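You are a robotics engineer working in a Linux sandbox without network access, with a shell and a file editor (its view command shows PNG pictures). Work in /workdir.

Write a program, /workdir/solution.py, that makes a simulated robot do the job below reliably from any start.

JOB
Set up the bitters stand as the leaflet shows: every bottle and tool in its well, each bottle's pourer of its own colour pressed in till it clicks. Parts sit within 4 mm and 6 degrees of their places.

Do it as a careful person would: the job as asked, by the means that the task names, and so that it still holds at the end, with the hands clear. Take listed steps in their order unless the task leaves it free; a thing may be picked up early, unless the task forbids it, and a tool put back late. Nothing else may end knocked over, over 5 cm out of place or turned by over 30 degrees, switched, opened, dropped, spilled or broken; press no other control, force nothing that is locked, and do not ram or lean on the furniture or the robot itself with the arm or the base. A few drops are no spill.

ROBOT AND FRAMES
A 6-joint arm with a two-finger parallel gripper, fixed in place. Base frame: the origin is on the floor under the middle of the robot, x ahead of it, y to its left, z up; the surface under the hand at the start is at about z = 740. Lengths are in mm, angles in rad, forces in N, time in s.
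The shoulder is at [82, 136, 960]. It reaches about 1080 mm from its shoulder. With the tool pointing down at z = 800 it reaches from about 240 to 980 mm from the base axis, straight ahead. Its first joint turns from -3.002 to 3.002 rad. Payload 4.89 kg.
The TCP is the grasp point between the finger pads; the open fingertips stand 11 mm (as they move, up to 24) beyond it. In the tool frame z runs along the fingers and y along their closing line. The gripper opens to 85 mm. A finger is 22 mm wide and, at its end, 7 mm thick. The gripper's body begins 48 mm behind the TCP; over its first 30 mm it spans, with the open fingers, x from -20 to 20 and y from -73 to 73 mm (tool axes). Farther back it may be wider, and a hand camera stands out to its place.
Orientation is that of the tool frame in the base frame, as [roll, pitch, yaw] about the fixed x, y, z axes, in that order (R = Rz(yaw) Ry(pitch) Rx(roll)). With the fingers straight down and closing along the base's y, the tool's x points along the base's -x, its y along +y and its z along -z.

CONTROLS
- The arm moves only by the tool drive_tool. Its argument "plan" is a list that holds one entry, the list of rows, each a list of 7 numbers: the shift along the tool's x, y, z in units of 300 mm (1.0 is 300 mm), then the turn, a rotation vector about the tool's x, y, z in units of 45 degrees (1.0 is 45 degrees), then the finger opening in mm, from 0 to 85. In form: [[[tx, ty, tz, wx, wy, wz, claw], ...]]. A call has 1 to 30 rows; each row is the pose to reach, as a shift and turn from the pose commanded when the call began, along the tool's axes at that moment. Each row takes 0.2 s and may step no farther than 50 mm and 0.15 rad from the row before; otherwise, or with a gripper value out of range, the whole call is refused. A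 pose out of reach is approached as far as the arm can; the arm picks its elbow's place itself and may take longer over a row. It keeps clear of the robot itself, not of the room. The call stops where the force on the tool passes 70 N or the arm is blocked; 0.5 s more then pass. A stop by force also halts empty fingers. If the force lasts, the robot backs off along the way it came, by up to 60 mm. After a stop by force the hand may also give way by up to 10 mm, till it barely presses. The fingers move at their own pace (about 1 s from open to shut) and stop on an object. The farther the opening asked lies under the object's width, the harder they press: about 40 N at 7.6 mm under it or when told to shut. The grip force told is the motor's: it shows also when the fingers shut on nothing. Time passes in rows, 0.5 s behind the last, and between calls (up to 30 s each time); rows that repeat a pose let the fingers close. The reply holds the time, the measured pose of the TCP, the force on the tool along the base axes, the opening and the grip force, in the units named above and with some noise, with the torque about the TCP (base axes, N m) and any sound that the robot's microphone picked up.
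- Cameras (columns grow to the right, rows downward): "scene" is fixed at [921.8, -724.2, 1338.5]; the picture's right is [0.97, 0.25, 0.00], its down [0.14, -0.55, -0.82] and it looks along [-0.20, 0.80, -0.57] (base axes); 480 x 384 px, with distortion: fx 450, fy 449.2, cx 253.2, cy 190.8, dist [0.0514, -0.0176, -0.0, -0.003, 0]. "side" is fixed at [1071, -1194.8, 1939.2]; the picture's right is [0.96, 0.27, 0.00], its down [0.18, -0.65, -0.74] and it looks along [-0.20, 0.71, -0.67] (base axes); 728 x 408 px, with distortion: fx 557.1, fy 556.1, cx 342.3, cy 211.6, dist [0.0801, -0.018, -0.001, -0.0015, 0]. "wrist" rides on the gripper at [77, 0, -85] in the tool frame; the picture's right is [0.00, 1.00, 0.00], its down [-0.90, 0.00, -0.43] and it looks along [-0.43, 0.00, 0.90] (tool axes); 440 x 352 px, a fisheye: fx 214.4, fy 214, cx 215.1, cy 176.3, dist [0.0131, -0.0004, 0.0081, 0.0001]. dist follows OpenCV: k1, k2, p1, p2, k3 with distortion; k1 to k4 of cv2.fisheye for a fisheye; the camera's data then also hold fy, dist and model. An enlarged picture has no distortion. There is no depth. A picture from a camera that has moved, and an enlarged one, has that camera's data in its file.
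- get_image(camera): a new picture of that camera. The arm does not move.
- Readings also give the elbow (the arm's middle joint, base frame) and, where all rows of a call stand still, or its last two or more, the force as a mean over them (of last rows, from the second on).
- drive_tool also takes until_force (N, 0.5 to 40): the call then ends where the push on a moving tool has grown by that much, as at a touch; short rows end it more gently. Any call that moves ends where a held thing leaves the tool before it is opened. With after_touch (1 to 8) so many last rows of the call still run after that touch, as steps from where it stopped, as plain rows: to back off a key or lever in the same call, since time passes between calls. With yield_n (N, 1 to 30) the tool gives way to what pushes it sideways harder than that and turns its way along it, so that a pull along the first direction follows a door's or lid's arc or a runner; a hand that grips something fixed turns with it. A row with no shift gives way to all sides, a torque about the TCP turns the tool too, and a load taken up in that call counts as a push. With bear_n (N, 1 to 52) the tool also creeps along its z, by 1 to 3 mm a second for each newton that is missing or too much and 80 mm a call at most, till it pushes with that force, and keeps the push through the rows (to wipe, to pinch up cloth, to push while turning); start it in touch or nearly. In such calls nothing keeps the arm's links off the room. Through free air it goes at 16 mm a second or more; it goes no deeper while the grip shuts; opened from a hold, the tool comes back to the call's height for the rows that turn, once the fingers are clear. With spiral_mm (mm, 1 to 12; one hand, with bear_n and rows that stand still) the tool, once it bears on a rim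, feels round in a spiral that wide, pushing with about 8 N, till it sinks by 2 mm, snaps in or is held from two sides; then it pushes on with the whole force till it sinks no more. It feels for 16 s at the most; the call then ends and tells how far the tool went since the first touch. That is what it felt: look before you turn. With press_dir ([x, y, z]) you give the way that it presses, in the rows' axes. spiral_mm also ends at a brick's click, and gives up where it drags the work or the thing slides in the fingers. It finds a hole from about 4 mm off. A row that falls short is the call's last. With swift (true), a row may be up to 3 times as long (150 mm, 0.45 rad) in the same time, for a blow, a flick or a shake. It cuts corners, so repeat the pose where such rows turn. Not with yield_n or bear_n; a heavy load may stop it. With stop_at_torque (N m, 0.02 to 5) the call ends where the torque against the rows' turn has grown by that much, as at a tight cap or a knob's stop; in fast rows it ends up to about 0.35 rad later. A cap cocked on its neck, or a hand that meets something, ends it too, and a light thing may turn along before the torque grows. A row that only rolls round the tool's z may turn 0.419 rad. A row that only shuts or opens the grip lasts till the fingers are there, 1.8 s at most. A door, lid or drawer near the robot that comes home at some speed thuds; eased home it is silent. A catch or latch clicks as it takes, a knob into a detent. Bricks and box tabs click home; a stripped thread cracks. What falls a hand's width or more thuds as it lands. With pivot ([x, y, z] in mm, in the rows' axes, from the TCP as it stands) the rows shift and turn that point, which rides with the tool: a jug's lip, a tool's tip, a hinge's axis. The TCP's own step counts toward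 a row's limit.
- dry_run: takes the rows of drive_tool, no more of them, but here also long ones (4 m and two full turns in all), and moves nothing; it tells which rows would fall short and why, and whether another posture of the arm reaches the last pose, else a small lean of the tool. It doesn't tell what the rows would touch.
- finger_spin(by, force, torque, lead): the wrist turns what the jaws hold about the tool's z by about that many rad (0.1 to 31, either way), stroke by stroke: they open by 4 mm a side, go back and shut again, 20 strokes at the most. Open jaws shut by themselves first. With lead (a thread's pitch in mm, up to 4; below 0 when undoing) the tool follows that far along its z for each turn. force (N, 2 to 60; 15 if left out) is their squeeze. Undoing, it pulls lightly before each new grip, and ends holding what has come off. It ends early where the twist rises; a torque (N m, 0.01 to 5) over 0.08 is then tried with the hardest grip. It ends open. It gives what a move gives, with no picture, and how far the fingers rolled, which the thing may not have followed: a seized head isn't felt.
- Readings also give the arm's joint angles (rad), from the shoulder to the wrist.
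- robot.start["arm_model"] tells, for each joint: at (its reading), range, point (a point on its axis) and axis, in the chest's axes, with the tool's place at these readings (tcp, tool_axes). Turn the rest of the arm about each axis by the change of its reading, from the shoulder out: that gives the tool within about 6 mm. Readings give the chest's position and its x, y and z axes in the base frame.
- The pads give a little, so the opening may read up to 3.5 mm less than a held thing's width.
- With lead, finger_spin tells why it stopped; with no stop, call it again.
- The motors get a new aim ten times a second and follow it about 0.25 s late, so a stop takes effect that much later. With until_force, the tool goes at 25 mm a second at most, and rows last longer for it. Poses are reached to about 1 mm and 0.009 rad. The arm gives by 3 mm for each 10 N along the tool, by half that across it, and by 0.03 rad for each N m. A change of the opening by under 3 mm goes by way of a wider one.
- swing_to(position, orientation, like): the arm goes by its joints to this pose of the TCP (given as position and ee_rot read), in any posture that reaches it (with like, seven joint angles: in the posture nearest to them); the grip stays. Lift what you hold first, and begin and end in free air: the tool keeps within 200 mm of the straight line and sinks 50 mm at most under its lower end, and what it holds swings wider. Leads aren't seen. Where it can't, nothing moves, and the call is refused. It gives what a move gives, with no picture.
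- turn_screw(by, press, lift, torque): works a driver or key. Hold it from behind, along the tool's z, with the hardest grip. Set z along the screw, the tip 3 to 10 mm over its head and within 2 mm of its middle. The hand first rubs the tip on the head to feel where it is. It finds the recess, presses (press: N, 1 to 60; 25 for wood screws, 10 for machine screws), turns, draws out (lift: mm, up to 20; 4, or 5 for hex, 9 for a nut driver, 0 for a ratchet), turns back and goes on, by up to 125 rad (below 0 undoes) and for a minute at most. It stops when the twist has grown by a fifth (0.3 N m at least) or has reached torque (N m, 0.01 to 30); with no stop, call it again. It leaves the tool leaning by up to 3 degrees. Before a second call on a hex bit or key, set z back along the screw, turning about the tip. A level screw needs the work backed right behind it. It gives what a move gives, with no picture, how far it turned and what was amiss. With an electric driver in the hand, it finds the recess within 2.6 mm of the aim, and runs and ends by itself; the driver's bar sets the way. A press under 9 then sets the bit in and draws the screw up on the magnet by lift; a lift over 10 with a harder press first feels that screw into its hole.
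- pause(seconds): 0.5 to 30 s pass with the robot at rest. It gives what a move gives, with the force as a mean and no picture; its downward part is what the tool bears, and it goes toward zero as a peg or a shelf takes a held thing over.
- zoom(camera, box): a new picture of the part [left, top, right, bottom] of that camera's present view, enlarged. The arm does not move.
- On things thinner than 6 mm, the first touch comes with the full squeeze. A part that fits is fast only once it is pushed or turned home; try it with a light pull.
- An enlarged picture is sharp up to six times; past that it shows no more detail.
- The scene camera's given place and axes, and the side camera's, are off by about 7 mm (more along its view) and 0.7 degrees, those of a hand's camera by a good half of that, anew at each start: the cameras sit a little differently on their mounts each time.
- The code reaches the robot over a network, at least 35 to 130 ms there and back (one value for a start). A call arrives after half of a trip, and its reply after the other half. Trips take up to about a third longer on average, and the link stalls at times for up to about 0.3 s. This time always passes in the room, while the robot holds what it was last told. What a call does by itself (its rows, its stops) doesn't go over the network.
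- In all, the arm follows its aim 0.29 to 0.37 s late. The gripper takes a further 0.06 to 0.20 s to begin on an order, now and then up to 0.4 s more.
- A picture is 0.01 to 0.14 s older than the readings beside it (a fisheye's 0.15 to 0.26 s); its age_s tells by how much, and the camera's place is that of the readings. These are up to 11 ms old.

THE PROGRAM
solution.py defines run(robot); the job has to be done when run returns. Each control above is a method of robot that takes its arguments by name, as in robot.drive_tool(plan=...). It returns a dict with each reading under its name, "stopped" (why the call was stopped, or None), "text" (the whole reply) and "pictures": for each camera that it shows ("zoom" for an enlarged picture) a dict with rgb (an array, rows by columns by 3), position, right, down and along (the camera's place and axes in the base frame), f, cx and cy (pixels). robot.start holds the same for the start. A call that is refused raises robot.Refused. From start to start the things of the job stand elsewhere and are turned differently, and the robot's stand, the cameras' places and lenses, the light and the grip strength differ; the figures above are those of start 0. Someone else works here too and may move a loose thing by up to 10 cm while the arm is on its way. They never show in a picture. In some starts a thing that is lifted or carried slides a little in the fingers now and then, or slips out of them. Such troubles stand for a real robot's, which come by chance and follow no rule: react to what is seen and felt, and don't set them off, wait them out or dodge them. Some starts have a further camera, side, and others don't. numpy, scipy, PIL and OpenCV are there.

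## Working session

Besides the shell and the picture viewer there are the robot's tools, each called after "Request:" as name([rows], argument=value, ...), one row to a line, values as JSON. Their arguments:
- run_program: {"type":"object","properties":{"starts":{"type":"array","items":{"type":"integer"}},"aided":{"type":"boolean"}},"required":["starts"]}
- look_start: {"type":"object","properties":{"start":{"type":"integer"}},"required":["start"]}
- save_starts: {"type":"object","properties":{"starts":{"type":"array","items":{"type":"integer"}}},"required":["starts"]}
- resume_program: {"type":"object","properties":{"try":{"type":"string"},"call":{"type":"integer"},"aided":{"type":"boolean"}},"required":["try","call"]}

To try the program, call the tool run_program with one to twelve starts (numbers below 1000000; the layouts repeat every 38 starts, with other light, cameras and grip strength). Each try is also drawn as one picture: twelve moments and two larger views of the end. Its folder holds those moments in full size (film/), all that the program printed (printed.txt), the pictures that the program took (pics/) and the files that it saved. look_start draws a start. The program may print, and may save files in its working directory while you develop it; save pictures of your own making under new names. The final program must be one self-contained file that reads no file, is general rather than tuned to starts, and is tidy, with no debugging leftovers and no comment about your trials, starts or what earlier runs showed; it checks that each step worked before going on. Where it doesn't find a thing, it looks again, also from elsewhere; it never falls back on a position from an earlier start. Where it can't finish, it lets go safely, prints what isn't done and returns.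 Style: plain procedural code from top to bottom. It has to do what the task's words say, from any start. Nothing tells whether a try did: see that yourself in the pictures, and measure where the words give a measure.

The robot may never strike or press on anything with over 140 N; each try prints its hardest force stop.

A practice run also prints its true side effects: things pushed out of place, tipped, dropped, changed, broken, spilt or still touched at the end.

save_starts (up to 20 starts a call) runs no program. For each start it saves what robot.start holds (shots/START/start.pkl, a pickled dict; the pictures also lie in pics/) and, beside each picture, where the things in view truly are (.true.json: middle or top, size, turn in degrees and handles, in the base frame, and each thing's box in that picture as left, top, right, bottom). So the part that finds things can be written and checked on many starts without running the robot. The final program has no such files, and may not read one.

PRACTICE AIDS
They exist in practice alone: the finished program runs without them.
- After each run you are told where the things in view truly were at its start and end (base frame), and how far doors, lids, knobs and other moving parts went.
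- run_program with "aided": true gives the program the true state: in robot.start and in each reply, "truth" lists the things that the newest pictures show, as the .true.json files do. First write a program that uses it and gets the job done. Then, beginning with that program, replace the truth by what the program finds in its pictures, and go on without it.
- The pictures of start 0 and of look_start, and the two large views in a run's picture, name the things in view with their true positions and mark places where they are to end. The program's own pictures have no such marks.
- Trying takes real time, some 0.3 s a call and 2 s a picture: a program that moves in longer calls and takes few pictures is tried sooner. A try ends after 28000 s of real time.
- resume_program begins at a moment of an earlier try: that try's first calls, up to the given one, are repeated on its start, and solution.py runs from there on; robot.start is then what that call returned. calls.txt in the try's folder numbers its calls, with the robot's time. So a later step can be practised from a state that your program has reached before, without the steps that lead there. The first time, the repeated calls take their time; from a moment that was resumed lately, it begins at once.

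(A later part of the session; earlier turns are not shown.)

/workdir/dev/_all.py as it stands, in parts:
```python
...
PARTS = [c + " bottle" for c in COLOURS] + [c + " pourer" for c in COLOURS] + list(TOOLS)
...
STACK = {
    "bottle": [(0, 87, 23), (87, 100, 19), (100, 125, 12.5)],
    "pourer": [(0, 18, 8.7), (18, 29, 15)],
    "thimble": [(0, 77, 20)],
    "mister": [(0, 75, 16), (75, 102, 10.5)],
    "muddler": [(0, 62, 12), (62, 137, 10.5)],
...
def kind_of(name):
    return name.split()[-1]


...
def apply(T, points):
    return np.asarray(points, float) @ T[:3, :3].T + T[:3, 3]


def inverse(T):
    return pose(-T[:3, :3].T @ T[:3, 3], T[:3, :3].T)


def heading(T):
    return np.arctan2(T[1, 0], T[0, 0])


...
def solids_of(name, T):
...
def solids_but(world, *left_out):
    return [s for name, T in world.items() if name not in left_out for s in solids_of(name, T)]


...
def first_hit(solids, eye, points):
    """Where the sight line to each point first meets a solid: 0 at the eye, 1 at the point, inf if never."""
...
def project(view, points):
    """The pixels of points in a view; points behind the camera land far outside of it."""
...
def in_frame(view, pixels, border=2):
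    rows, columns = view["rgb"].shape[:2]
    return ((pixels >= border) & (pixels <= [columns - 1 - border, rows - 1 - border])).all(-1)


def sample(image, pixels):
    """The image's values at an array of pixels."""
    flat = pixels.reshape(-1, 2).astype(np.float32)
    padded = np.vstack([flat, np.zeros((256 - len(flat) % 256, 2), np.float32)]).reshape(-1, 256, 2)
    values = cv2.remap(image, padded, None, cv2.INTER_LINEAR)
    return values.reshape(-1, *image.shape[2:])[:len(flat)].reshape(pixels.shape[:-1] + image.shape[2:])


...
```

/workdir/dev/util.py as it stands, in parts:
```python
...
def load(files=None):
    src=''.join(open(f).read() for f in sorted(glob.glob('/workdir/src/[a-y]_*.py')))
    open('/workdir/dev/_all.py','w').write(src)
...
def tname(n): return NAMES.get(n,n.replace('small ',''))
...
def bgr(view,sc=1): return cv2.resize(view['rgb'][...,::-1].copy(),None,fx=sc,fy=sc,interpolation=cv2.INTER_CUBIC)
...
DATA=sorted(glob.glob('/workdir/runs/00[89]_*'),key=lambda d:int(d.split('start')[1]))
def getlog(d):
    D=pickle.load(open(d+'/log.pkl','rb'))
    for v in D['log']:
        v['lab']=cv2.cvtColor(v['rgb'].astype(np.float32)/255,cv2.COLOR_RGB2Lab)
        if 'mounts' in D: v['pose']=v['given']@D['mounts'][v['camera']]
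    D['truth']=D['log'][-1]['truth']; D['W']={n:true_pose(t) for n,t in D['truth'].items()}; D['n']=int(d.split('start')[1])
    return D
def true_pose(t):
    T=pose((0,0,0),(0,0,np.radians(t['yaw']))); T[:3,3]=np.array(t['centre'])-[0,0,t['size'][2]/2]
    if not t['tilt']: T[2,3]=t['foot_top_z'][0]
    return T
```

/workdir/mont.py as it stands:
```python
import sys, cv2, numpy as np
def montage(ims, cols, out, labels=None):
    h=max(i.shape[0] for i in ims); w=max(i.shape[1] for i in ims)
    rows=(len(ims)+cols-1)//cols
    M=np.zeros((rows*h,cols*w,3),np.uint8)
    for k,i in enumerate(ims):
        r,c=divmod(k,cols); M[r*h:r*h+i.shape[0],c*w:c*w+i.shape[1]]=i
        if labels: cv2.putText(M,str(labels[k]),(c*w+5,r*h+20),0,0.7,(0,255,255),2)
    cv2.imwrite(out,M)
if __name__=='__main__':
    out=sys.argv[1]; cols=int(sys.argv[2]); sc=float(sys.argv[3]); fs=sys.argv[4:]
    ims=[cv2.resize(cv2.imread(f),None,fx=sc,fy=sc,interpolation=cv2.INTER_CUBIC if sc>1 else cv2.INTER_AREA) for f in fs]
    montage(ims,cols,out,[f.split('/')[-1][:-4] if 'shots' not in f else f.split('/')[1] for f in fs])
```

```bash
cd /workdir && cat src/e_motion.py dev/util.py dev/aid.py dev/collect.py
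```

```text
# ---------------------------------------------------------------- moving

def take_readings(job, reply):
    job["tcp"] = pose(reply["position"], Rotation.from_euler("xyz", reply["ee_rot"]).as_matrix())
    job["width"], job["reply"] = reply["gripper_width"], reply
    job["force"] = np.array(reply.get("mean force") or reply["force"], float)


def blend(A, B, share):
    turn = Rotation.from_matrix(A[:3, :3].T @ B[:3, :3]).as_rotvec()
    return pose(A[:3, 3] + share * (B[:3, 3] - A[:3, 3]), A[:3, :3] @ pose(turn=share * turn)[:3, :3])


def gap(A, B):
    """The distance and the angle between two poses."""
    cosine = (np.trace(A[:3, :3].T @ B[:3, :3]) - 1) / 2
    return np.linalg.norm(A[:3, 3] - B[:3, 3]), np.arccos(np.clip(cosine, -1, 1))


def drive(job, path, step=40.0, rest=2, **options):
    """Takes the tool through the poses, at most step mm a row. Returns why it stopped early, or None."""
    poses, last = [], job["aim"]
    for T in path:
        far, angle = gap(last, T)
        count = max(1, int(np.ceil(max(far / step, angle / 0.13))))
        poses += [blend(last, T, (k + 1) / count) for k in range(count)]
        last = T
    poses += [last] * rest
    while poses:
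        batch, poses = (poses, []) if len(poses) <= 22 else (poses[:18], poses[18:])
        steps = [inverse(job["aim"]) @ T for T in batch]
        rows = [(T[:3, 3] / 300).tolist() + (Rotation.from_matrix(T[:3, :3]).as_rotvec() / (np.pi / 4)).tolist()
                + [float(job["claw"])] for T in steps]
        reply = job["robot"].drive_tool(plan=[rows], **options)
        take_readings(job, reply)
        job["heard"] += [text for text in reply["text"].splitlines() if text.startswith("heard")]
        if reply["stopped"] or "bear_n" in options:
            job["aim"] = job["tcp"]
            return reply["stopped"]
        job["aim"] = batch[-1]
    if np.linalg.norm(job["force"] - [0, 0, np.clip(job["force"][2], -3, 0)]) < 2:
        job["aim"] = blend(job["aim"], job["tcp"], 0.3 if gap(job["aim"], job["tcp"])[0] < 3.5 else 1.0)
    return None


def set_claw(job, opening):
    rows = 3 + int(abs(min(opening, 85) - job["width"]) / 15)
    job["claw"] = opening
    drive(job, [], rest=rows)


def settle(job, goal, point=(0, 0, 0), tolerance=0.5):
    """Nudges the tool till a point that rides with it stands where it would at the goal, seen from above."""
    for attempt in range(10):
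        error = apply(goal, point) - apply(job["tcp"], point)
        if np.hypot(error[0], error[1]) < tolerance + 0.04 * attempt and abs(error[2]) < 1.2:
            return
        if drive(job, [shifted(job["aim"], error * (0.9 if attempt < 2 else 0.6))], rest=1):
            return


def load_points(job):
    """Points on the hand and on what it holds, in the tool frame."""
    points = hand_skin(round(job["width"]))
    if job["held"]:
        points = np.vstack([points] + [skin(s, 6) for s in solids_of(job["held"], job["in_hand"])])
    return points


def obstacles(job):
    return solids_but(job["world"], job["held"])


def swing(A, B):
    """Poses from A to B with all joints turning evenly, or None."""
    qa, qb = angles_for(A), angles_for(B)
    if qa is None or qb is None:
        return None
    far, angle = gap(A, B)
    count = int(max(far / 18, angle / 0.11, abs(qa[5] - qb[5]) / 0.11)) + 1
    return [arm_points(qa + (qb - qa) * (k + 1) / count)[4] for k in range(count - 1)] + [B]


def straight(A, B, spacing=12):
    count = int(gap(A, B)[0] / spacing) + 1
    return [blend(A, B, (k + 1) / count) for k in range(count)]


def is_clear(path, points, solids, margin, with_arm=True):
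    for T in path[::-1]:
        q = angles_for(T)
        if q is None or clearance(T, points, solids, margin + 1) < margin:
            return False
    return not with_arm or all(arm_is_clear(angles_for(T), solids) for T in path[::-3])


def route(job, goal, margin=18.0):
    """The lowest clear way to a pose: up, across and down. Returns its poses, or None."""
    start, points, solids = job["aim"], load_points(job), obstacles(job)
    for height in np.arange(max(start[2, 3], goal[2, 3]), 1230, 20):
        A, B = shifted(start, (height - start[2, 3]) * UP), shifted(goal, (height - goal[2, 3]) * UP)
        for pull in (0, 60, 140):
            if pull and height < 980:
                break
            via = [shifted(T, -pull * unit(T[:3, 3] * [1, 1, 0])) for T in (A, B)] if pull else []
            legs = [swing(a, b) for a, b in zip([A] + via, via + [B])]
            if None in legs:
                continue
            across = [T for leg in legs for T in leg]
            if is_clear(across, points, solids, margin):
                if all(is_clear(straight(low, high), points, solids, min(6.0, clearance(low, points, solids) - 1))
                       for low, high in ((start, A), (goal, B))):
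                    return [A] + across[1::2] + [B, goal]
    return None


def travel(job, goal):
    """Goes to a pose in free air. Returns whether it got there."""
    path = route(job, goal)
    if path is None:
        return False
    drive(job, path, step=30 if job["held"] else 42, rest=3)
    return gap(job["tcp"], goal)[0] < 8


# ---------------------------------------------------------------- taking pictures

def make_view(job, camera, picture):
    view = dict(picture, camera=camera, given=camera_pose(picture))
    view["pose"] = view["given"] @ job["mounts"][camera]
    view["lab"] = cv2.cvtColor(picture["rgb"].astype(np.float32) / 255, cv2.COLOR_RGB2Lab)
    view["tcp"] = view["given"] @ inverse(job["eye"]) if camera == "wrist" else job["tcp"]
    hand, q = moved(view["tcp"], hand_solids(job["width"])), angles_for(job["tcp"])
    view["robot"] = hand[:-3] if camera == "wrist" else hand + (arm_solids(q) if q is not None else [])
    return view


def lens_at(job, camera, tcp):
    """A camera's data for the tool at a pose, with no picture taken."""
    lens = dict(job["lenses"][camera])
    lens["pose"] = (tcp @ job["eye"] if camera == "wrist" else camera_pose(lens)) @ job["mounts"][camera]
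    return lens


def picture(job, camera):
    return make_view(job, camera, job["robot"].get_image(camera=camera)["pictures"][camera])


def close_up(job, camera, points, border=0.0):
    """An enlarged picture that holds the points and a border of so many mm; None if they are out of view."""
    lens = lens_at(job, camera, job["tcp"])
    pixels = project(lens, points)
    pixels = pixels[in_frame(lens, pixels, -40)]
    if not len(pixels):
        return None
    rows, columns = lens["rgb"].shape[:2]
    middle = (pixels.min(0) + pixels.max(0)) / 2
    half = np.ptp(pixels, axis=0) / 2 + border * lens["f"] / np.linalg.norm(np.mean(points, 0) - lens["pose"][:3, 3])
    half = np.maximum(half, 36)
    low = np.clip(middle - half, 0, [columns - 40, rows - 40])
    high = np.clip(middle + half, low + 40, [columns, rows])
    reply = job["robot"].zoom(camera=camera, box=[int(v) for v in (*low, *high)])
    return make_view(job, camera, reply["pictures"]["zoom"])


def points_of(name, T):
    return np.vstack([skin(solid, 8 if name in PARTS else 30) for solid in solids_of(name, T)])


def viewpoints(job, name, target, seen_from=()):
    """Clear tool poses for the hand camera to see a part's points from, best first; the directions in
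    seen_from are shunned."""
    middle, here = target.mean(0), angles_for(job["tcp"])
    others, options = solids_but(job["world"], name), []
    for yaw in np.arange(0, 2 * np.pi, np.pi / 6):
        for tilt, slant in ((0, 0.15), (0, 0.45), (0.3, 0.3), (0.55, 0.2)):
            for far in (190, 240, 300, 360):
                far += np.ptp(target[:, 2]) / 2
                T = tool_pose((0, 0, 0), yaw, tilt)
                way = T[:3, :3] @ [-np.sin(slant), 0, np.cos(slant)]
                T[:3, 3] = middle - far * way - T[:3, :3] @ job["eye"][:3, 3]
                q = angles_for(T, 1)
                if q is not None:
                    cost = far / 100 + 2 * abs(tilt + slant - 0.45) + tilt
                    cost += 0.15 * abs(q[5] - here[5]) if here is not None else 0
                    cost += sum(5 * max(0, 0.7 - np.arccos(np.clip(way @ other, -1, 1))) for other in seen_from)
                    cost += 8 * np.mean(first_hit(others, apply(T, job["eye"][:3, 3]), target[::5]) < 0.99)
                    options.append((cost, T))
    points, solids = load_points(job), obstacles(job)
    for _, T in sorted(options, key=lambda option: option[0]):
        if is_clear([T], points, solids, 25):
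            yield T


def begin(robot):
    start = robot.start
    job = {"robot": robot, "world": {}, "held": None, "heard": [], "claw": 85.0, "lenses": start["pictures"],
           "mounts": {camera: np.eye(4) for camera in start["pictures"]}}
    take_readings(job, start)
    job["aim"] = job["tcp"]
    job["eye"] = inverse(job["tcp"]) @ camera_pose(start["pictures"]["wrist"])
    return job


def survey_poses(stand):
    """Poses above everything, from which the hand camera sees the stand and all around it from four sides."""
    along = stand[:3, 0]
    front = np.cross(UP, along) * -np.sign(np.cross(UP, along) @ stand[:3, 3])
    poses = []
    for a, f, side in ((0, 130, front), (260, 50, along + front), (0, -40, -front), (-260, 50, front - along)):
        place = (stand[:3, 3] + a * along + f * front - 77 * unit(side)) * [1, 1, 0] + (TABLE + 315) * UP
        options = [tool_pose(place - pull * unit(place * [1, 1, 0]), np.arctan2(side[1], side[0]) + turn)
                   for pull in range(0, 400, 20) for turn in (0, 0.35, -0.35)]
        poses += [T for T in options if angles_for(T, 1) is not None][:1]
    return sorted(poses, key=lambda T: angles_for(T)[5])
import glob, pickle, sys, time, json
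def load(files=None):
    src=''.join(open(f).read() for f in sorted(glob.glob('/workdir/src/[a-y]_*.py')))
    open('/workdir/dev/_all.py','w').write(src)
load()
from _all import *
import _all
np.set_printoptions(precision=2,suppress=True,linewidth=200)
def oldview(p,mounts):
    v=dict(p); v['camera']=p['cam']; v['given']=camera_pose(p); v['pose']=v['given']@mounts[p['cam']]
    v['lab']=cv2.cvtColor(p['rgb'].astype(np.float32)/255,cv2.COLOR_RGB2Lab)
    v['robot']=moved(pose(p['p'],p['R']),hand_solids(p['width'])[:-2 if p['cam']=='wrist' else None]); return v
NAMES={'bitters stand':'stand','thimble measure':'thimble','citrus mister':'mister','wooden muddler':'muddler','bitters leaflet':'leaflet','pourer block':'block'}
def tname(n): return NAMES.get(n,n.replace('small ',''))
def tpose(t):
    return pose([*t['centre'][:2],t['foot_top_z'][0]],(0,0,np.radians(t['yaw'])))
def dots(im,view,P,col=(0,255,255),sc=1):
    for u in project(view,P):
        x,y=int(round((u[0]+.5)*sc-.5)),int(round((u[1]+.5)*sc-.5))
        if 0<=x<im.shape[1]-1 and 0<=y<im.shape[0]-1: im[y:y+2,x:x+2]=col
    return im
def bgr(view,sc=1): return cv2.resize(view['rgb'][...,::-1].copy(),None,fx=sc,fy=sc,interpolation=cv2.INTER_CUBIC)
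def draw(im,view,name,T,col=(0,255,255),sc=1,spout=True):
    P,_=outline(name,apply(inverse(T),view['pose'][:3,3]),spout); return dots(im,view,apply(T,P),col,sc)
def wire(im,view,solids,col=(0,255,255),sc=1):
    for s in solids:
        u=project(view,skin(s,6)); u=u[u[:,0]>-9000]
        if len(u)>2: cv2.polylines(im,[cv2.convexHull(((u+.5)*sc-.5).round().astype(np.int32))],True,col,1)
    return im
sys.path.insert(0,'/workdir')
from mont import montage
def lastrun(k=-1): return sorted(glob.glob('/workdir/runs/*'))[k]
DATA=sorted(glob.glob('/workdir/runs/00[89]_*'),key=lambda d:int(d.split('start')[1]))
def getlog(d):
    D=pickle.load(open(d+'/log.pkl','rb'))
    for v in D['log']:
        v['lab']=cv2.cvtColor(v['rgb'].astype(np.float32)/255,cv2.COLOR_RGB2Lab)
        if 'mounts' in D: v['pose']=v['given']@D['mounts'][v['camera']]
    D['truth']=D['log'][-1]['truth']; D['W']={n:true_pose(t) for n,t in D['truth'].items()}; D['n']=int(d.split('start')[1])
    return D
def true_pose(t):
    T=pose((0,0,0),(0,0,np.radians(t['yaw']))); T[:3,3]=np.array(t['centre'])-[0,0,t['size'][2]/2]
    if not t['tilt']: T[2,3]=t['foot_top_z'][0]
    return T


# ---- development only
import pickle
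_N={'bitters stand':'stand','thimble measure':'thimble','citrus mister':'mister','wooden muddler':'muddler','bitters leaflet':'leaflet','pourer block':'block'}
LOG=[]; TRUTH={}
def _note(r):
    for t in r.get('truth') or []:
        n=_N.get(t['name'],t['name'].replace('small ',''))
        if n in PARTS or n in ('stand','block','leaflet'): TRUTH[n]=t
    return r
class Spy:
    def __init__(s,r): s.r=r; s.start=_note(r.start); s.Refused=r.Refused
    def __getattr__(s,k):
        f=getattr(s.r,k); return lambda **kw:_note(f(**kw))
def true_pose(t):
    T=pose((0,0,0),(0,0,np.radians(t['yaw']))); T[:3,3]=np.array(t['centre'])-[0,0,t['size'][2]/2]
    if not t['tilt']: T[2,3]=t['foot_top_z'][0]
    return T
def keep(job,v,tag):
    if v is not None: LOG.append(dict({k:x for k,x in v.items() if k not in('lab','classes')},tag=tag,truth=dict(TRUTH),width=job['width'],t=job['reply']['t']))
    return v
def run(robot):
    job=begin(Spy(robot))
    for c in job['lenses']: keep(job,make_view(job,c,job['lenses'][c]),'start')
    stand=true_pose(TRUTH['stand'])
    drive(job,[shifted(job['aim'],max(0,TABLE+315-job['aim'][2,3])*UP)])
    area=apply(stand,[(x,y,z) for x in (-420,0,420) for y in (-200,200) for z in (0,100)])
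    V=[]
    for k,T in enumerate(survey_poses(stand)):
        print(travel(job,T),np.round(angles_for(job['tcp']),2),job['reply']['joint angles'])
        V.append(keep(job,close_up(job,'wrist',points_of('stand',stand),25),'stand')); keep(job,picture(job,'wrist'),'survey')
        if k in (0,3):
            V.append(keep(job,close_up(job,'scene',points_of('stand',stand),30),'stand')); keep(job,picture(job,'scene'),'survey')
    W={n:true_pose(t) for n,t in TRUTH.items()}
    st,sh=calibrate(stand,V,job['mounts'],solids_but(W,'stand')); print(st[:3,3]-stand[:3,3],sh,sorted(W))
    if 'leaflet' not in W: print('no leaflet')
    job['world']=W
    for n in PARTS:
        if n not in W or 'leaflet' not in W: continue
        seen=[]
        for k in range(2 if 'pourer' in n or n in ('orange bottle','mister') else 1):
            P=points_of(n,W[n])
            for T in viewpoints(job,n,P,seen):
                if travel(job,T): break
            v=keep(job,close_up(job,'wrist',P,22),n); seen.append(unit(P.mean(0)-v['pose'][:3,3]))
            if k==0 and n in('green bottle','green pourer','muddler'): keep(job,picture(job,'wrist'),'near')
    pickle.dump(dict(log=LOG,mounts=job['mounts'],stand=st),open('log.pkl','wb'))
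```

```bash
cd /workdir/dev && cat ../mont.py && cat > t6.py <<'E'
from util import *
ims=[]
for d in DATA[:3]:
    D=getlog(d)
    print(D['n'],[(v['tag'],v['camera'],v['rgb'].shape[:2]) for v in D['log']][:16])
    for v in D['log']:
        if v['tag']=='survey' and v['camera']=='wrist': ims.append(bgr(v))
cv2.imwrite('../v/a.png',np.vstack([np.hstack(ims[i*4:i*4+4]) for i in range(3)]))
print(D['truth']['blue pourer'])
E
python3 t6.py
```

```text
import sys, cv2, numpy as np
def montage(ims, cols, out, labels=None):
    h=max(i.shape[0] for i in ims); w=max(i.shape[1] for i in ims)
    rows=(len(ims)+cols-1)//cols
    M=np.zeros((rows*h,cols*w,3),np.uint8)
    for k,i in enumerate(ims):
        r,c=divmod(k,cols); M[r*h:r*h+i.shape[0],c*w:c*w+i.shape[1]]=i
        if labels: cv2.putText(M,str(labels[k]),(c*w+5,r*h+20),0,0.7,(0,255,255),2)
    cv2.imwrite(out,M)
if __name__=='__main__':
    out=sys.argv[1]; cols=int(sys.argv[2]); sc=float(sys.argv[3]); fs=sys.argv[4:]
    ims=[cv2.resize(cv2.imread(f),None,fx=sc,fy=sc,interpolation=cv2.INTER_CUBIC if sc>1 else cv2.INTER_AREA) for f in fs]
    montage(ims,cols,out,[f.split('/')[-1][:-4] if 'shots' not in f else f.split('/')[1] for f in fs])
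0 [('start', 'scene', (384, 480)), ('start', 'wrist', (352, 440)), ('start', 'side', (408, 728)), ('stand', 'wrist', (440, 440)), ('survey', 'wrist', (352, 440)), ('stand', 'scene', (384, 480)), ('survey', 'scene', (384, 480)), ('stand', 'wrist', (440, 440)), ('survey', 'wrist', (352, 440)), ('stand', 'wrist', (440, 440)), ('survey', 'wrist', (352, 440)), ('stand', 'wrist', (440, 440)), ('survey', 'wrist', (352, 440)), ('stand', 'scene', (384, 480)), ('survey', 'scene', (384, 480)), ('orange bottle', 'wrist', (440, 440))]
2 [('start', 'scene', (384, 480)), ('start', 'wrist', (352, 440)), ('start', 'side', (408, 728)), ('stand', 'wrist', (440, 440)), ('survey', 'wrist', (352, 440)), ('stand', 'scene', (384, 480)), ('survey', 'scene', (384, 480)), ('stand', 'wrist', (440, 440)), ('survey', 'wrist', (352, 440)), ('stand', 'wrist', (440, 440)), ('survey', 'wrist', (352, 440)), ('stand', 'wrist', (440, 440)), ('survey', 'wrist', (352, 440)), ('stand', 'scene', (384, 480)), ('survey', 'scene', (384, 480)), ('orange bottle', 'wrist', (440, 440))]
3 [('start', 'scene', (384, 480)), ('start', 'wrist', (352, 440)), ('start', 'side', (408, 728)), ('stand', 'wrist', (440, 440)), ('survey', 'wrist', (352, 440)), ('stand', 'scene', (384, 480)), ('survey', 'scene', (384, 480)), ('stand', 'wrist', (440, 440)), ('survey', 'wrist', (352, 440)), ('stand', 'wrist', (440, 440)), ('survey', 'wrist', (352, 440)), ('stand', 'wrist', (440, 440)), ('survey', 'wrist', (352, 440)), ('stand', 'scene', (384, 480)), ('survey', 'scene', (384, 480)), ('orange bottle', 'wrist', (440, 440))]
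{'name': 'blue pourer', 'centre': [991.0, -285.0, 773.0], 'size': [30.0, 30.0, 67.0], 'yaw': 65.0, 'tilt': 0, 'foot_top_z': [740.0, 807.0]}
```

View /workdir/v/a.png

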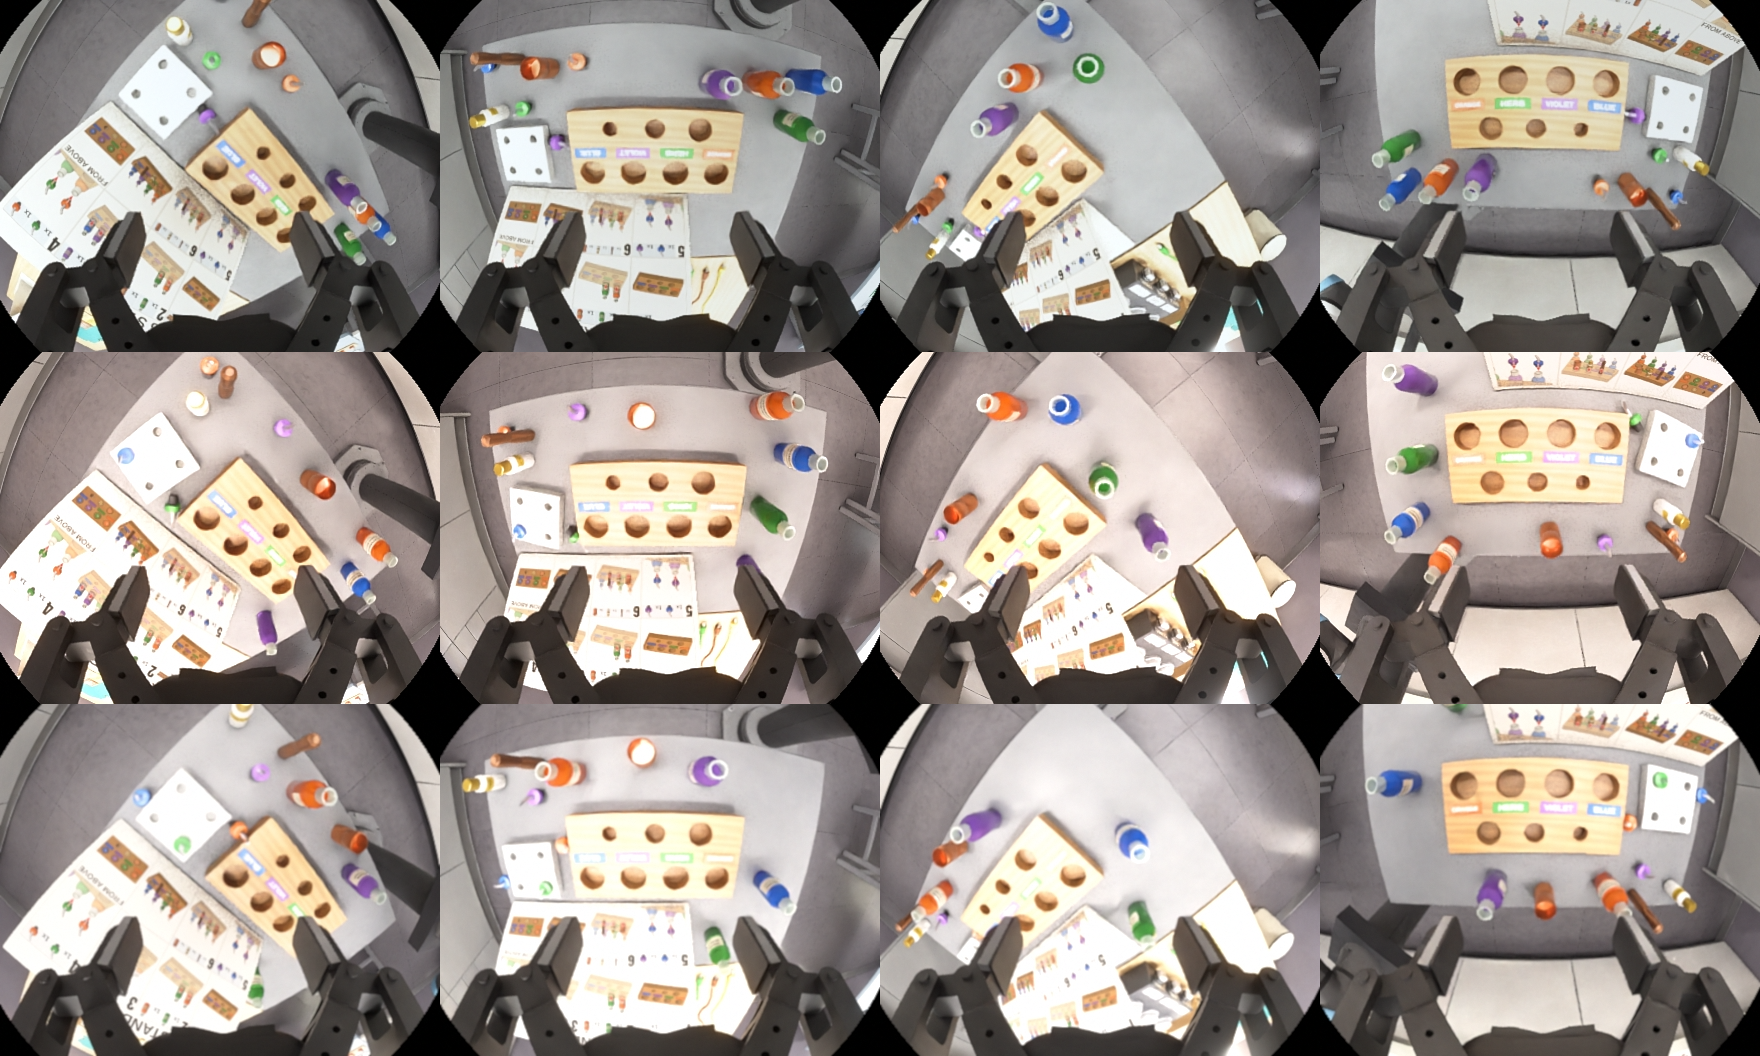

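```bash
cd /workdir/dev && cat > t6.py <<'E'
from util import *
ims=[]
for d in DATA[:12]:
    D=getlog(d)
    v=[v for v in D['log'] if v['tag']=='survey' and v['camera']=='scene'][0]
    ims.append(bgr(v))
montage(ims,4,'../v/a.png',[d.split('start')[1] for d in DATA[:12]])
E
python3 t6.py
```

```text
(no output)
```

View /workdir/v/a.png

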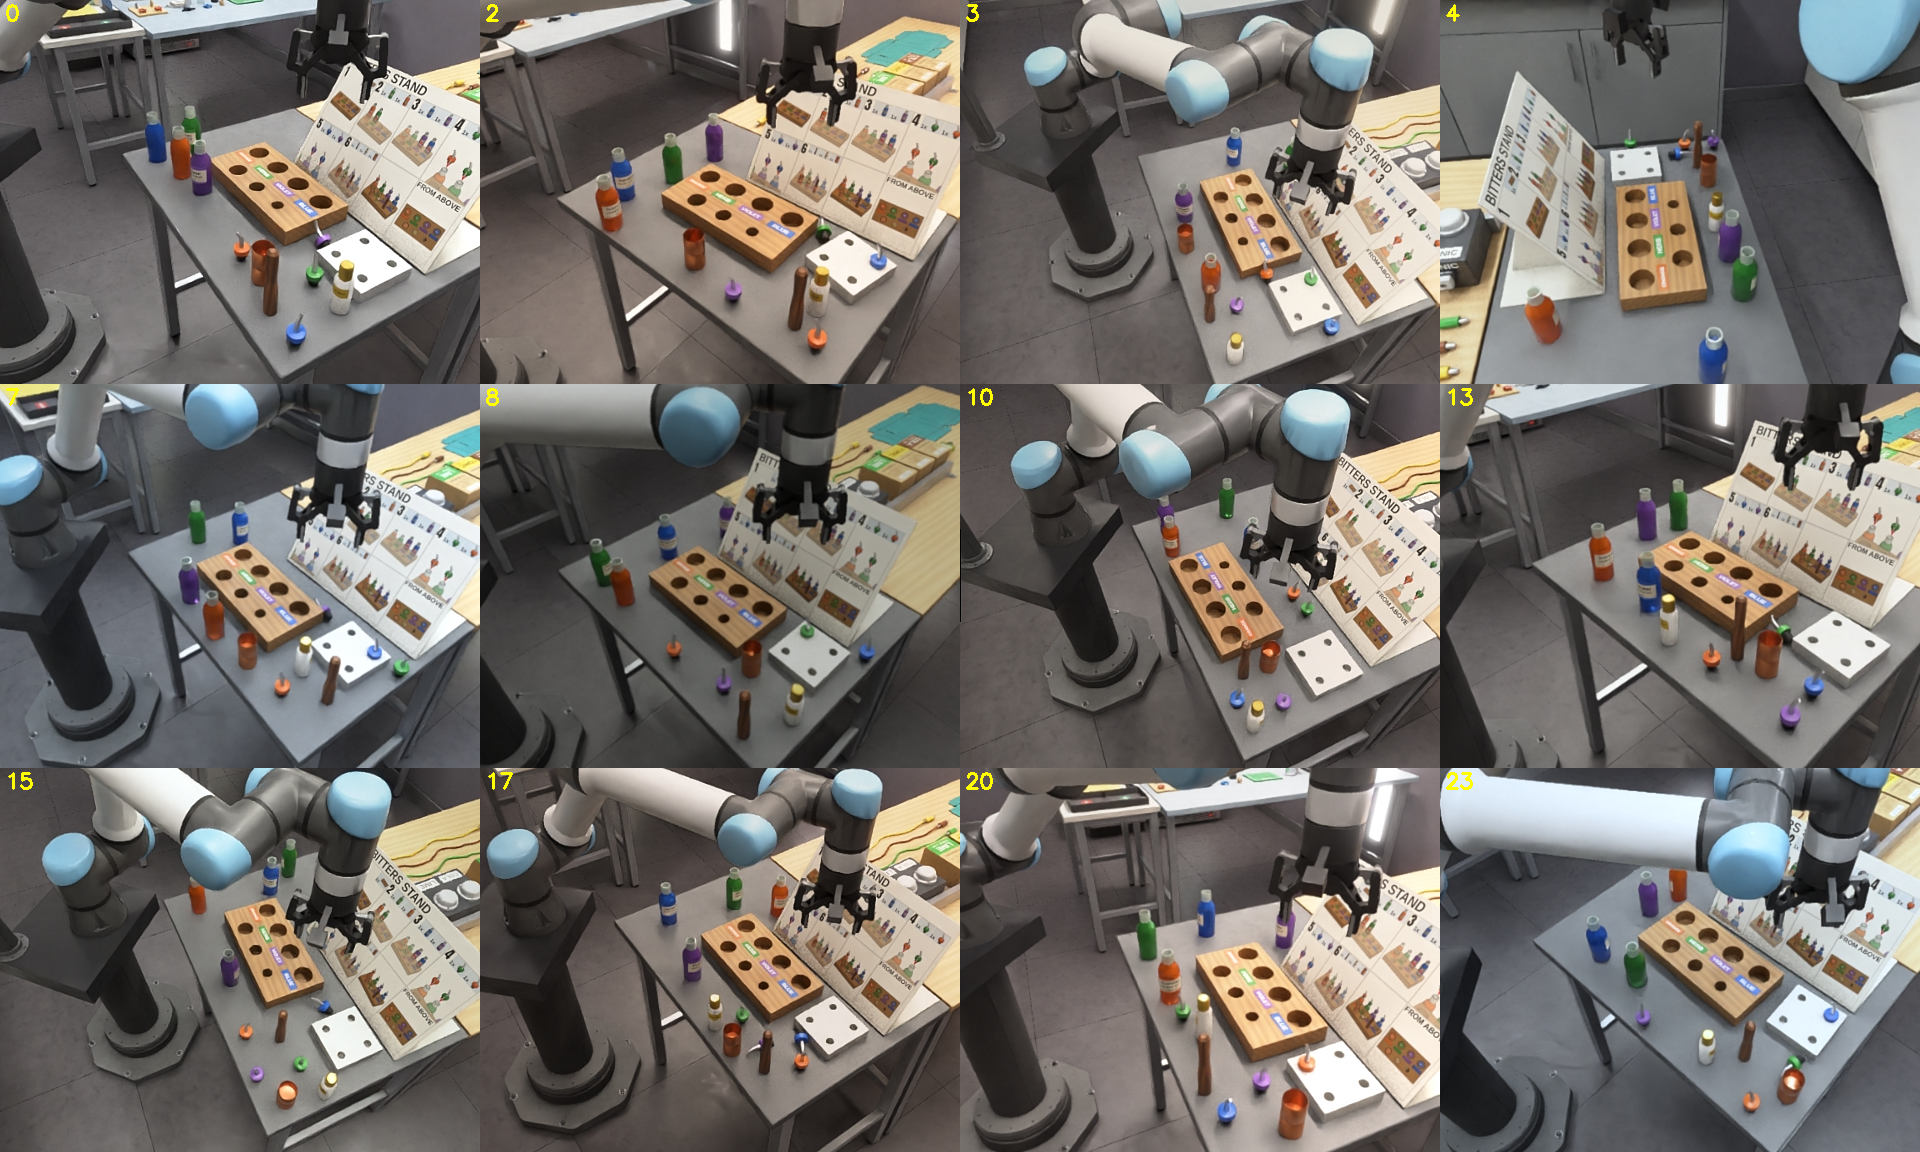

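```bash
cd /workdir/dev && cat > t6.py <<'E'
from util import *
import cv2; print(cv2.__version__)
for n in range(38):
    T={}
    for f in glob.glob(f'/workdir/shots/{n}/pics/*.true.json')+glob.glob(f'/workdir/shots/{n}/*.true.json'):
        J=json.load(open(f))
        for t in (J if isinstance(J,list) else J.get('things',[])): T[tname(t['name'])]=t
    s=true_pose(T['stand']); 
    o=[]
    for k in ('leaflet','block'):
        if k in T:
            R=inverse(s)@true_pose(T[k]); o+=[k,R[:2,3].round(),round(np.degrees(heading(R))),T[k]['centre'][:2],T[k]['yaw']]
    if n%3==0 or n in (10,4): print(n,s[:2,3],round(np.degrees(heading(s))),*o)
# colour cast per picture
for d in DATA[:4]:
    D=getlog(d); S=solids_but(D['W'])
    g=apply(D['W']['stand'],[(x,y,0) for x in range(-300,300,6) for y in range(-170,100,6)])
    out=[]
    for v in D['log']:
        u=project(v,g); ok=in_frame(v,u)
        if ok.sum()<50: continue
        ok[ok]=first_hit(S+v['robot'],v['pose'][:3,3],g[ok])>0.99
        if ok.sum()<50: continue
        c=np.median(sample(v['rgb'],u[ok]),0); out.append(f"{v['camera'][:2]}:{c[1]:.0f},{c[0]/c[1]:.2f},{c[2]/c[1]:.2f}")
    print(D['n'],' '.join(out))
E
python3 t6.py
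```

```text
4.12.0
0 [784.  81.] -43
3 [714. -85.] -45
4 [643.  57.] -45 block [256.  31.] 1 [846.0, -102.0] -44.0
6 [723. 117.] -44
9 [688.  -6.] -44
10 [544. -49.] 137
12 [734. 123.] -44
15 [531.  87.] -48
18 [679. -50.] -45
21 [635.   9.] -45
24 [713. 128.] -46
27 [750.  72.] -49
30 [608.  92.] -45 leaflet [112. 210.] -1 [836.0, 161.0] -46.0
33 [642. 177.] 140 leaflet [-126. -219.] 175 [879.0, 264.0] -45.0 block [-299.  -20.] 175 [884.0, 0.0] -45.0
36 [600.  -9.] -55
0 sc:153,1.01,0.96 wr:174,1.00,1.00 si:153,0.99,0.99 wr:97,1.00,1.00 wr:164,0.99,0.99 sc:124,1.02,0.98 sc:144,1.01,0.97 wr:113,1.00,0.99 wr:177,0.99,0.99 wr:114,0.98,0.99 wr:185,0.99,1.00 wr:124,0.99,0.99 wr:170,1.00,0.99 sc:133,1.01,0.98 sc:152,1.01,0.95 wr:106,0.99,1.00 wr:105,1.00,1.00 wr:124,0.99,0.99 wr:192,0.99,1.00 wr:109,0.99,0.99 wr:116,0.99,0.99 wr:105,1.00,1.00 wr:99,0.99,1.00 wr:99,1.00,0.99 wr:150,0.99,0.99 wr:107,0.98,0.99 wr:107,0.99,1.00 wr:83,1.01,1.00 wr:119,0.99,0.99 wr:96,0.99,0.99 wr:92,1.00,0.99 wr:154,0.99,0.99
2 sc:145,1.08,0.93 wr:222,1.07,0.97 si:139,1.24,0.86 wr:114,1.10,0.95 wr:195,1.08,0.96 sc:124,1.09,0.93 sc:144,1.08,0.93 wr:124,1.10,0.96 wr:199,1.07,0.96 wr:126,1.09,0.96 wr:211,1.07,0.97 wr:112,1.09,0.96 wr:194,1.08,0.96 sc:123,1.09,0.93 sc:142,1.08,0.94 wr:115,1.10,0.97 wr:126,1.09,0.96 wr:137,1.09,0.96 wr:208,1.08,0.97 wr:123,1.09,0.97 wr:93,1.10,0.96 wr:104,1.08,0.94 wr:151,1.09,0.97 wr:97,1.06,0.92 wr:111,1.09,0.96 wr:127,1.09,0.96 wr:119,1.09,0.97 wr:115,1.10,0.97 wr:116,1.10,0.96 wr:116,1.09,0.95 wr:196,1.08,0.96
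3 sc:160,1.04,0.97 wr:240,1.03,1.00 si:159,0.99,1.02 wr:138,1.03,1.00 wr:191,1.03,1.00 sc:127,1.04,0.98 sc:152,1.04,0.97 wr:151,1.03,0.99 wr:214,1.03,1.00 wr:151,1.03,1.00 wr:227,1.02,1.00 wr:153,1.03,1.00 wr:172,1.03,1.00 sc:127,1.03,0.98 sc:151,1.03,0.97 wr:131,1.03,1.00 wr:151,1.03,1.00 wr:204,1.03,0.99 wr:158,1.03,1.01 wr:167,1.03,1.00 wr:127,1.06,0.99 wr:143,1.04,0.99 wr:120,1.03,1.00 wr:132,1.05,1.00 wr:147,1.03,0.99 wr:164,1.02,0.99 wr:156,1.03,0.99 wr:147,1.03,0.99 wr:163,1.03,1.00 wr:227,1.03,1.00
4 sc:125,0.98,1.02 wr:190,1.02,0.98 si:166,1.04,1.01 wr:113,1.01,0.99 wr:171,1.02,0.99 sc:104,0.98,1.02 sc:121,0.98,1.02 wr:124,1.02,0.98 wr:175,1.02,0.98 wr:110,1.02,0.99 wr:208,1.01,0.98 wr:113,1.02,0.98 wr:159,1.03,0.98 sc:108,0.98,1.02 sc:120,0.97,1.02 wr:100,1.03,0.97 wr:122,1.02,0.99 wr:211,1.01,0.98 wr:114,1.03,0.99 wr:132,1.02,0.98 wr:92,0.99,1.03 wr:135,1.03,1.00 wr:94,1.02,0.98 wr:109,1.02,0.99 wr:101,1.02,0.99 wr:119,1.01,0.98 wr:119,1.03,0.98 wr:110,1.01,0.99 wr:111,1.03,0.98 wr:140,1.01,0.99
```

```bash
cd /workdir/dev && cat > t6.py <<'E'
from util import *
def tablegrey(v,D):
    g=apply(D['W']['stand'],[(x,y,0) for x in range(-360,360,6) for y in range(-200,200,6)])
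    u=project(v,g); ok=in_frame(v,u)
    ok[ok]=first_hit(solids_but(D['W'])+v['robot'],v['pose'][:3,3],g[ok])>0.99
    return np.median(sample(v['rgb'],u[ok]),0) if ok.sum()>30 else None
rng=np.random.default_rng(0)
ST={}
for d in DATA:
    D=getlog(d); W=D['W']
    R=inverse(W['stand']); print(D['n'],[(k,(R@W[k])[:2,3].round(),round(np.degrees(heading(R@W[k])))) for k in ('leaflet','block') if k in W])
    for v in D['log']:
        if v['camera']=='side' or (v['camera']=='scene' and D['n'] in (0,3,37)): continue
        g=tablegrey(v,D)
        if g is None: continue
        rgb=v['rgb'].astype(np.float32)/g.astype(np.float32)*0.5
        hsv=cv2.cvtColor(rgb,cv2.COLOR_RGB2HSV); eye=v['pose'][:3,3]
        pieces=[]
        for n in PARTS:
            if n not in W or D['truth'][n]['tilt']: continue
            k=kind_of(n)
            for nm,lo,hi,r in {'bottle':[(n,8,85,17)],'pourer':[(n,21,27,11),('plug',2,10,5)],'thimble':[(n,5,60,14)],'mister':[('cap',80,98,7),('mbody',5,65,11)],'muddler':[(n,6,125,5)]}[k]:
                a=rng.uniform(0,7,60); rr=r*np.sqrt(rng.uniform(0,1,60))
                P=apply(W[n],np.c_[rr*np.cos(a),rr*np.sin(a),rng.uniform(lo,hi,60)])
                S=solids_but(W,n)+[s for s,(l,h,_) in zip(solids_of(n,W[n]),STACK[k]) if l>=hi or h<=lo]
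                pieces.append((nm,P,S))
        pieces.append(('wood',apply(W['stand'],np.c_[rng.uniform(-150,150,60),rng.choice([70,-74],60),np.full(60,40.1)]),solids_but(W)))
        pieces.append(('wall',apply(W['stand'],np.c_[rng.uniform(-150,150,60),rng.choice([80.1,-80.1],60),np.full(60,20.)]),solids_but(W)))
        if 'block' in W: pieces.append(('block',apply(W['block'],np.c_[rng.uniform(-20,20,60),rng.uniform(-50,50,60),np.full(60,27.1)]),solids_but(W)))
        if 'leaflet' in W: pieces.append(('leaflet',apply(solids_of('leaflet',W['leaflet'])[0][1],np.c_[rng.uniform(-200,200,60),np.full(60,-2.6),rng.uniform(-140,140,60)]),solids_but(W)))
        pieces.append(('table',apply(W['stand'],np.c_[rng.uniform(-300,300,160),rng.uniform(-150,150,160),np.full(160,0.1)]),solids_but(W)))
        for nm,P,S in pieces:
            u=project(v,P); ok=in_frame(v,u)
            if ok.any(): ok[ok]=first_hit(S+v['robot'],eye,P[ok])>0.99
            if ok.sum()>15: ST.setdefault((nm,v['camera']+('F' if v.get('model')=='fisheye' else '')),[]).append(hsv[u[ok,1].round().astype(int),u[ok,0].round().astype(int)])
for k in sorted(ST):
    a=np.vstack(ST[k]); a[:,0]=(a[:,0]+30)%360-30
    q=np.percentile(a,[5,25,50,75,95],axis=0)
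    print(f'{k[0]:14s}{k[1]:7s}','H',q[:,0].round().astype(int),'S',q[:,1].round(2),'V',(q[:,2]*2).round(2))
E
python3 t6.py
```

```text
0 [('leaflet', array([145., 192.]), -2), ('block', array([278.,   4.]), -2)]
2 [('leaflet', array([132., 220.]), 1), ('block', array([261.,  28.]), -13)]
3 [('leaflet', array([136., 211.]), 1), ('block', array([260.,  30.]), 0)]
4 [('leaflet', array([100., 206.]), 0), ('block', array([256.,  31.]), 1)]
7 [('leaflet', array([137., 256.]), 2), ('block', array([264.,  58.]), -3)]
8 [('leaflet', array([ 91., 208.]), 0), ('block', array([260.,  30.]), 0)]
10 [('leaflet', array([-104., -314.]), 178), ('block', array([-259., -116.]), 178)]
13 [('leaflet', array([ 83., 206.]), 2), ('block', array([287.,  24.]), -5)]
15 [('leaflet', array([171., 231.]), 3), ('block', array([300.,  63.]), 2)]
17 [('leaflet', array([113., 209.]), 2), ('block', array([246.,  27.]), 0)]
20 [('leaflet', array([124., 207.]), 1), ('block', array([250.,  33.]), 1)]
23 [('leaflet', array([ 99., 214.]), 2), ('block', array([254.,  30.]), 4)]
37 [('leaflet', array([127., 204.]), -1), ('block', array([261.,  24.]), -1)]
block         scene   H [ 32  74 198 206 215] S [0.   0.02 0.03 0.07 0.1 ] V [1.57 1.74 1.79 1.88 2.02]
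block         wrist   H [ 32  43 118 174 201] S [0.01 0.02 0.02 0.05 0.08] V [1.61 1.82 1.98 2.05 2.19]
block         wristF  H [ 26 171 202 210 223] S [0.01 0.02 0.04 0.06 0.1 ] V [1.18 1.33 1.44 1.56 1.75]
blue bottle   scene   H [ 29  41 223 224 232] S [0.06 0.18 0.64 0.74 0.79] V [0.61 0.72 0.85 1.   1.18]
blue bottle   wrist   H [ 32  45 223 225 228] S [0.13 0.25 0.66 0.75 0.82] V [0.62 0.77 0.9  1.03 1.34]
blue bottle   wristF  H [ 31 220 222 224 231] S [0.07 0.19 0.63 0.71 0.76] V [0.67 0.78 0.87 0.99 1.19]
blue pourer   scene   H [218 221 222 222 224] S [0.39 0.48 0.53 0.58 0.64] V [1.09 1.4  1.57 1.66 1.8 ]
blue pourer   wrist   H [218 221 222 224 228] S [0.22 0.5  0.58 0.65 0.72] V [0.93 1.34 1.54 1.72 1.94]
blue pourer   wristF  H [196 212 216 219 223] S [0.16 0.32 0.4  0.48 0.58] V [0.94 1.21 1.3  1.42 1.67]
cap           scene   H [37 41 43 50 67] S [0.11 0.43 0.64 0.74 0.82] V [0.64 0.75 0.98 1.78 2.01]
cap           wrist   H [ 39  42  44  48 189] S [0.05 0.6  0.66 0.7  0.78] V [0.72 0.93 1.46 1.85 2.28]
cap           wristF  H [ 38  42  45  56 201] S [0.03 0.33 0.59 0.66 0.72] V [0.73 0.89 1.09 1.3  1.52]
green bottle  scene   H [ 80 114 117 119 122] S [0.27 0.5  0.56 0.6  0.65] V [0.37 0.44 0.5  0.6  0.85]
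green bottle  wrist   H [ 39 110 117 119 122] S [0.14 0.31 0.51 0.6  0.66] V [0.46 0.52 0.6  0.72 1.18]
green bottle  wristF  H [ 49 108 115 118 121] S [0.14 0.35 0.5  0.56 0.61] V [0.49 0.56 0.62 0.75 1.09]
green pourer  scene   H [114 117 118 120 123] S [0.27 0.34 0.39 0.44 0.53] V [0.71 0.99 1.23 1.39 1.58]
green pourer  wrist   H [112 116 118 119 121] S [0.22 0.34 0.41 0.48 0.55] V [0.8  1.09 1.3  1.5  1.69]
green pourer  wristF  H [110 115 117 119 121] S [0.17 0.27 0.33 0.38 0.46] V [0.86 1.07 1.2  1.33 1.5 ]
leaflet       scene   H [ 22  32  39  47 170] S [0.02 0.06 0.08 0.15 0.52] V [0.76 1.19 1.41 1.55 1.7 ]
leaflet       wrist   H [ 26  34  38  42 165] S [0.05 0.09 0.1  0.15 0.52] V [0.78 1.15 1.46 1.55 1.66]
leaflet       wristF  H [ 18  32  50 168 207] S [0.01 0.03 0.06 0.15 0.48] V [0.22 0.98 1.21 1.3  1.44]
mbody         scene   H [24 32 39 43 50] S [0.03 0.05 0.07 0.15 0.75] V [0.68 0.97 1.18 1.35 1.57]
mbody         wrist   H [28 36 41 45 60] S [0.04 0.05 0.07 0.1  0.75] V [0.8  1.16 1.44 1.7  1.95]
mbody         wristF  H [ 31  43  50 157 207] S [0.01 0.03 0.05 0.1  0.59] V [0.93 1.14 1.25 1.37 1.56]
muddler       scene   H [18 20 21 22 23] S [0.42 0.47 0.52 0.58 0.62] V [0.37 0.44 0.5  0.56 0.67]
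muddler       wrist   H [17 20 21 22 23] S [0.41 0.51 0.56 0.6  0.66] V [0.39 0.52 0.65 0.78 0.94]
muddler       wristF  H [19 22 23 24 25] S [0.38 0.49 0.54 0.57 0.61] V [0.46 0.58 0.65 0.75 0.93]
orange bottle scene   H [14 16 18 22 39] S [0.18 0.44 0.79 0.86 0.91] V [0.7  0.78 0.88 1.02 1.21]
orange bottle wrist   H [13 17 19 23 42] S [0.16 0.4  0.77 0.87 0.94] V [0.75 0.95 1.12 1.33 1.58]
orange bottle wristF  H [15 18 20 23 42] S [0.14 0.38 0.74 0.83 0.89] V [0.76 0.91 1.01 1.11 1.27]
orange pourer scene   H [17 19 20 22 24] S [0.38 0.54 0.6  0.66 0.74] V [1.05 1.39 1.6  1.76 1.92]
orange pourer wrist   H [15 18 19 21 23] S [0.41 0.56 0.65 0.73 0.82] V [1.16 1.59 1.79 1.97 2.26]
orange pourer wristF  H [18 23 25 29 43] S [0.16 0.32 0.42 0.52 0.65] V [1.05 1.19 1.32 1.44 1.64]
plug          scene   H [ 12  17 102 271 277] S [0.04 0.12 0.41 0.67 0.82] V [0.13 0.19 0.37 0.58 1.32]
plug          wrist   H [  0  22 109 272 309] S [0.05 0.11 0.21 0.49 0.75] V [0.11 0.15 0.17 0.21 0.42]
plug          wristF  H [ 14  20 132 275 292] S [0.14 0.3  0.4  0.55 0.72] V [0.18 0.26 0.38 0.51 0.7 ]
purple bottle scene   H [ 32 268 270 274 281] S [0.14 0.47 0.53 0.56 0.6 ] V [0.47 0.54 0.62 0.73 0.99]
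purple bottle wrist   H [ 33 265 269 273 279] S [0.15 0.31 0.5  0.56 0.61] V [0.55 0.69 0.79 0.98 1.38]
purple bottle wristF  H [ 13 268 272 275 286] S [0.1  0.22 0.45 0.5  0.54] V [0.54 0.64 0.75 0.9  1.15]
purple pourer scene   H [267 269 270 271 273] S [0.29 0.35 0.38 0.42 0.47] V [0.9  1.12 1.35 1.5  1.73]
purple pourer wrist   H [267 269 270 271 273] S [0.2  0.36 0.41 0.45 0.5 ] V [0.91 1.27 1.47 1.64 1.85]
purple pourer wristF  H [269 272 274 277 285] S [0.15 0.24 0.3  0.36 0.42] V [0.95 1.13 1.24 1.35 1.55]
table         scene   H [ -4  31 160 224 293] S [0.   0.01 0.02 0.03 0.25] V [0.47 0.88 1.01 1.08 1.19]
table         wrist   H [ -4  32 160 223 294] S [0.   0.01 0.01 0.02 0.08] V [0.62 0.92 1.01 1.09 1.2 ]
table         wristF  H [  0  31 150 211 289] S [0.   0.01 0.01 0.02 0.12] V [0.67 0.92 1.01 1.07 1.17]
thimble       scene   H [17 19 20 21 27] S [0.43 0.58 0.63 0.67 0.77] V [0.62 0.7  0.78 0.89 1.85]
thimble       wrist   H [17 19 20 21 36] S [0.31 0.57 0.64 0.69 0.81] V [0.62 0.76 0.87 1.3  2.04]
thimble       wristF  H [ 18  20  22  24 202] S [0.05 0.46 0.59 0.63 0.72] V [0.66 0.79 0.87 1.2  1.58]
wall          scene   H [23 26 27 28 30] S [0.42 0.48 0.52 0.55 0.6 ] V [0.43 0.5  0.54 0.59 0.68]
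wall          wrist   H [21 24 26 27 30] S [0.27 0.36 0.42 0.45 0.51] V [0.47 0.54 0.59 0.65 1.09]
wall          wristF  H [23 27 28 30 36] S [0.22 0.33 0.41 0.48 0.55] V [0.51 0.62 0.7  0.82 1.02]
wood          scene   H [29 31 32 33 39] S [0.33 0.39 0.41 0.43 0.48] V [1.4  1.52 1.58 1.65 1.76]
wood          wrist   H [30 30 31 32 35] S [0.36 0.4  0.43 0.45 0.49] V [1.53 1.61 1.67 1.74 1.86]
wood          wristF  H [34 41 44 60 83] S [0.08 0.17 0.24 0.31 0.4 ] V [1.13 1.21 1.3  1.39 1.55]
```

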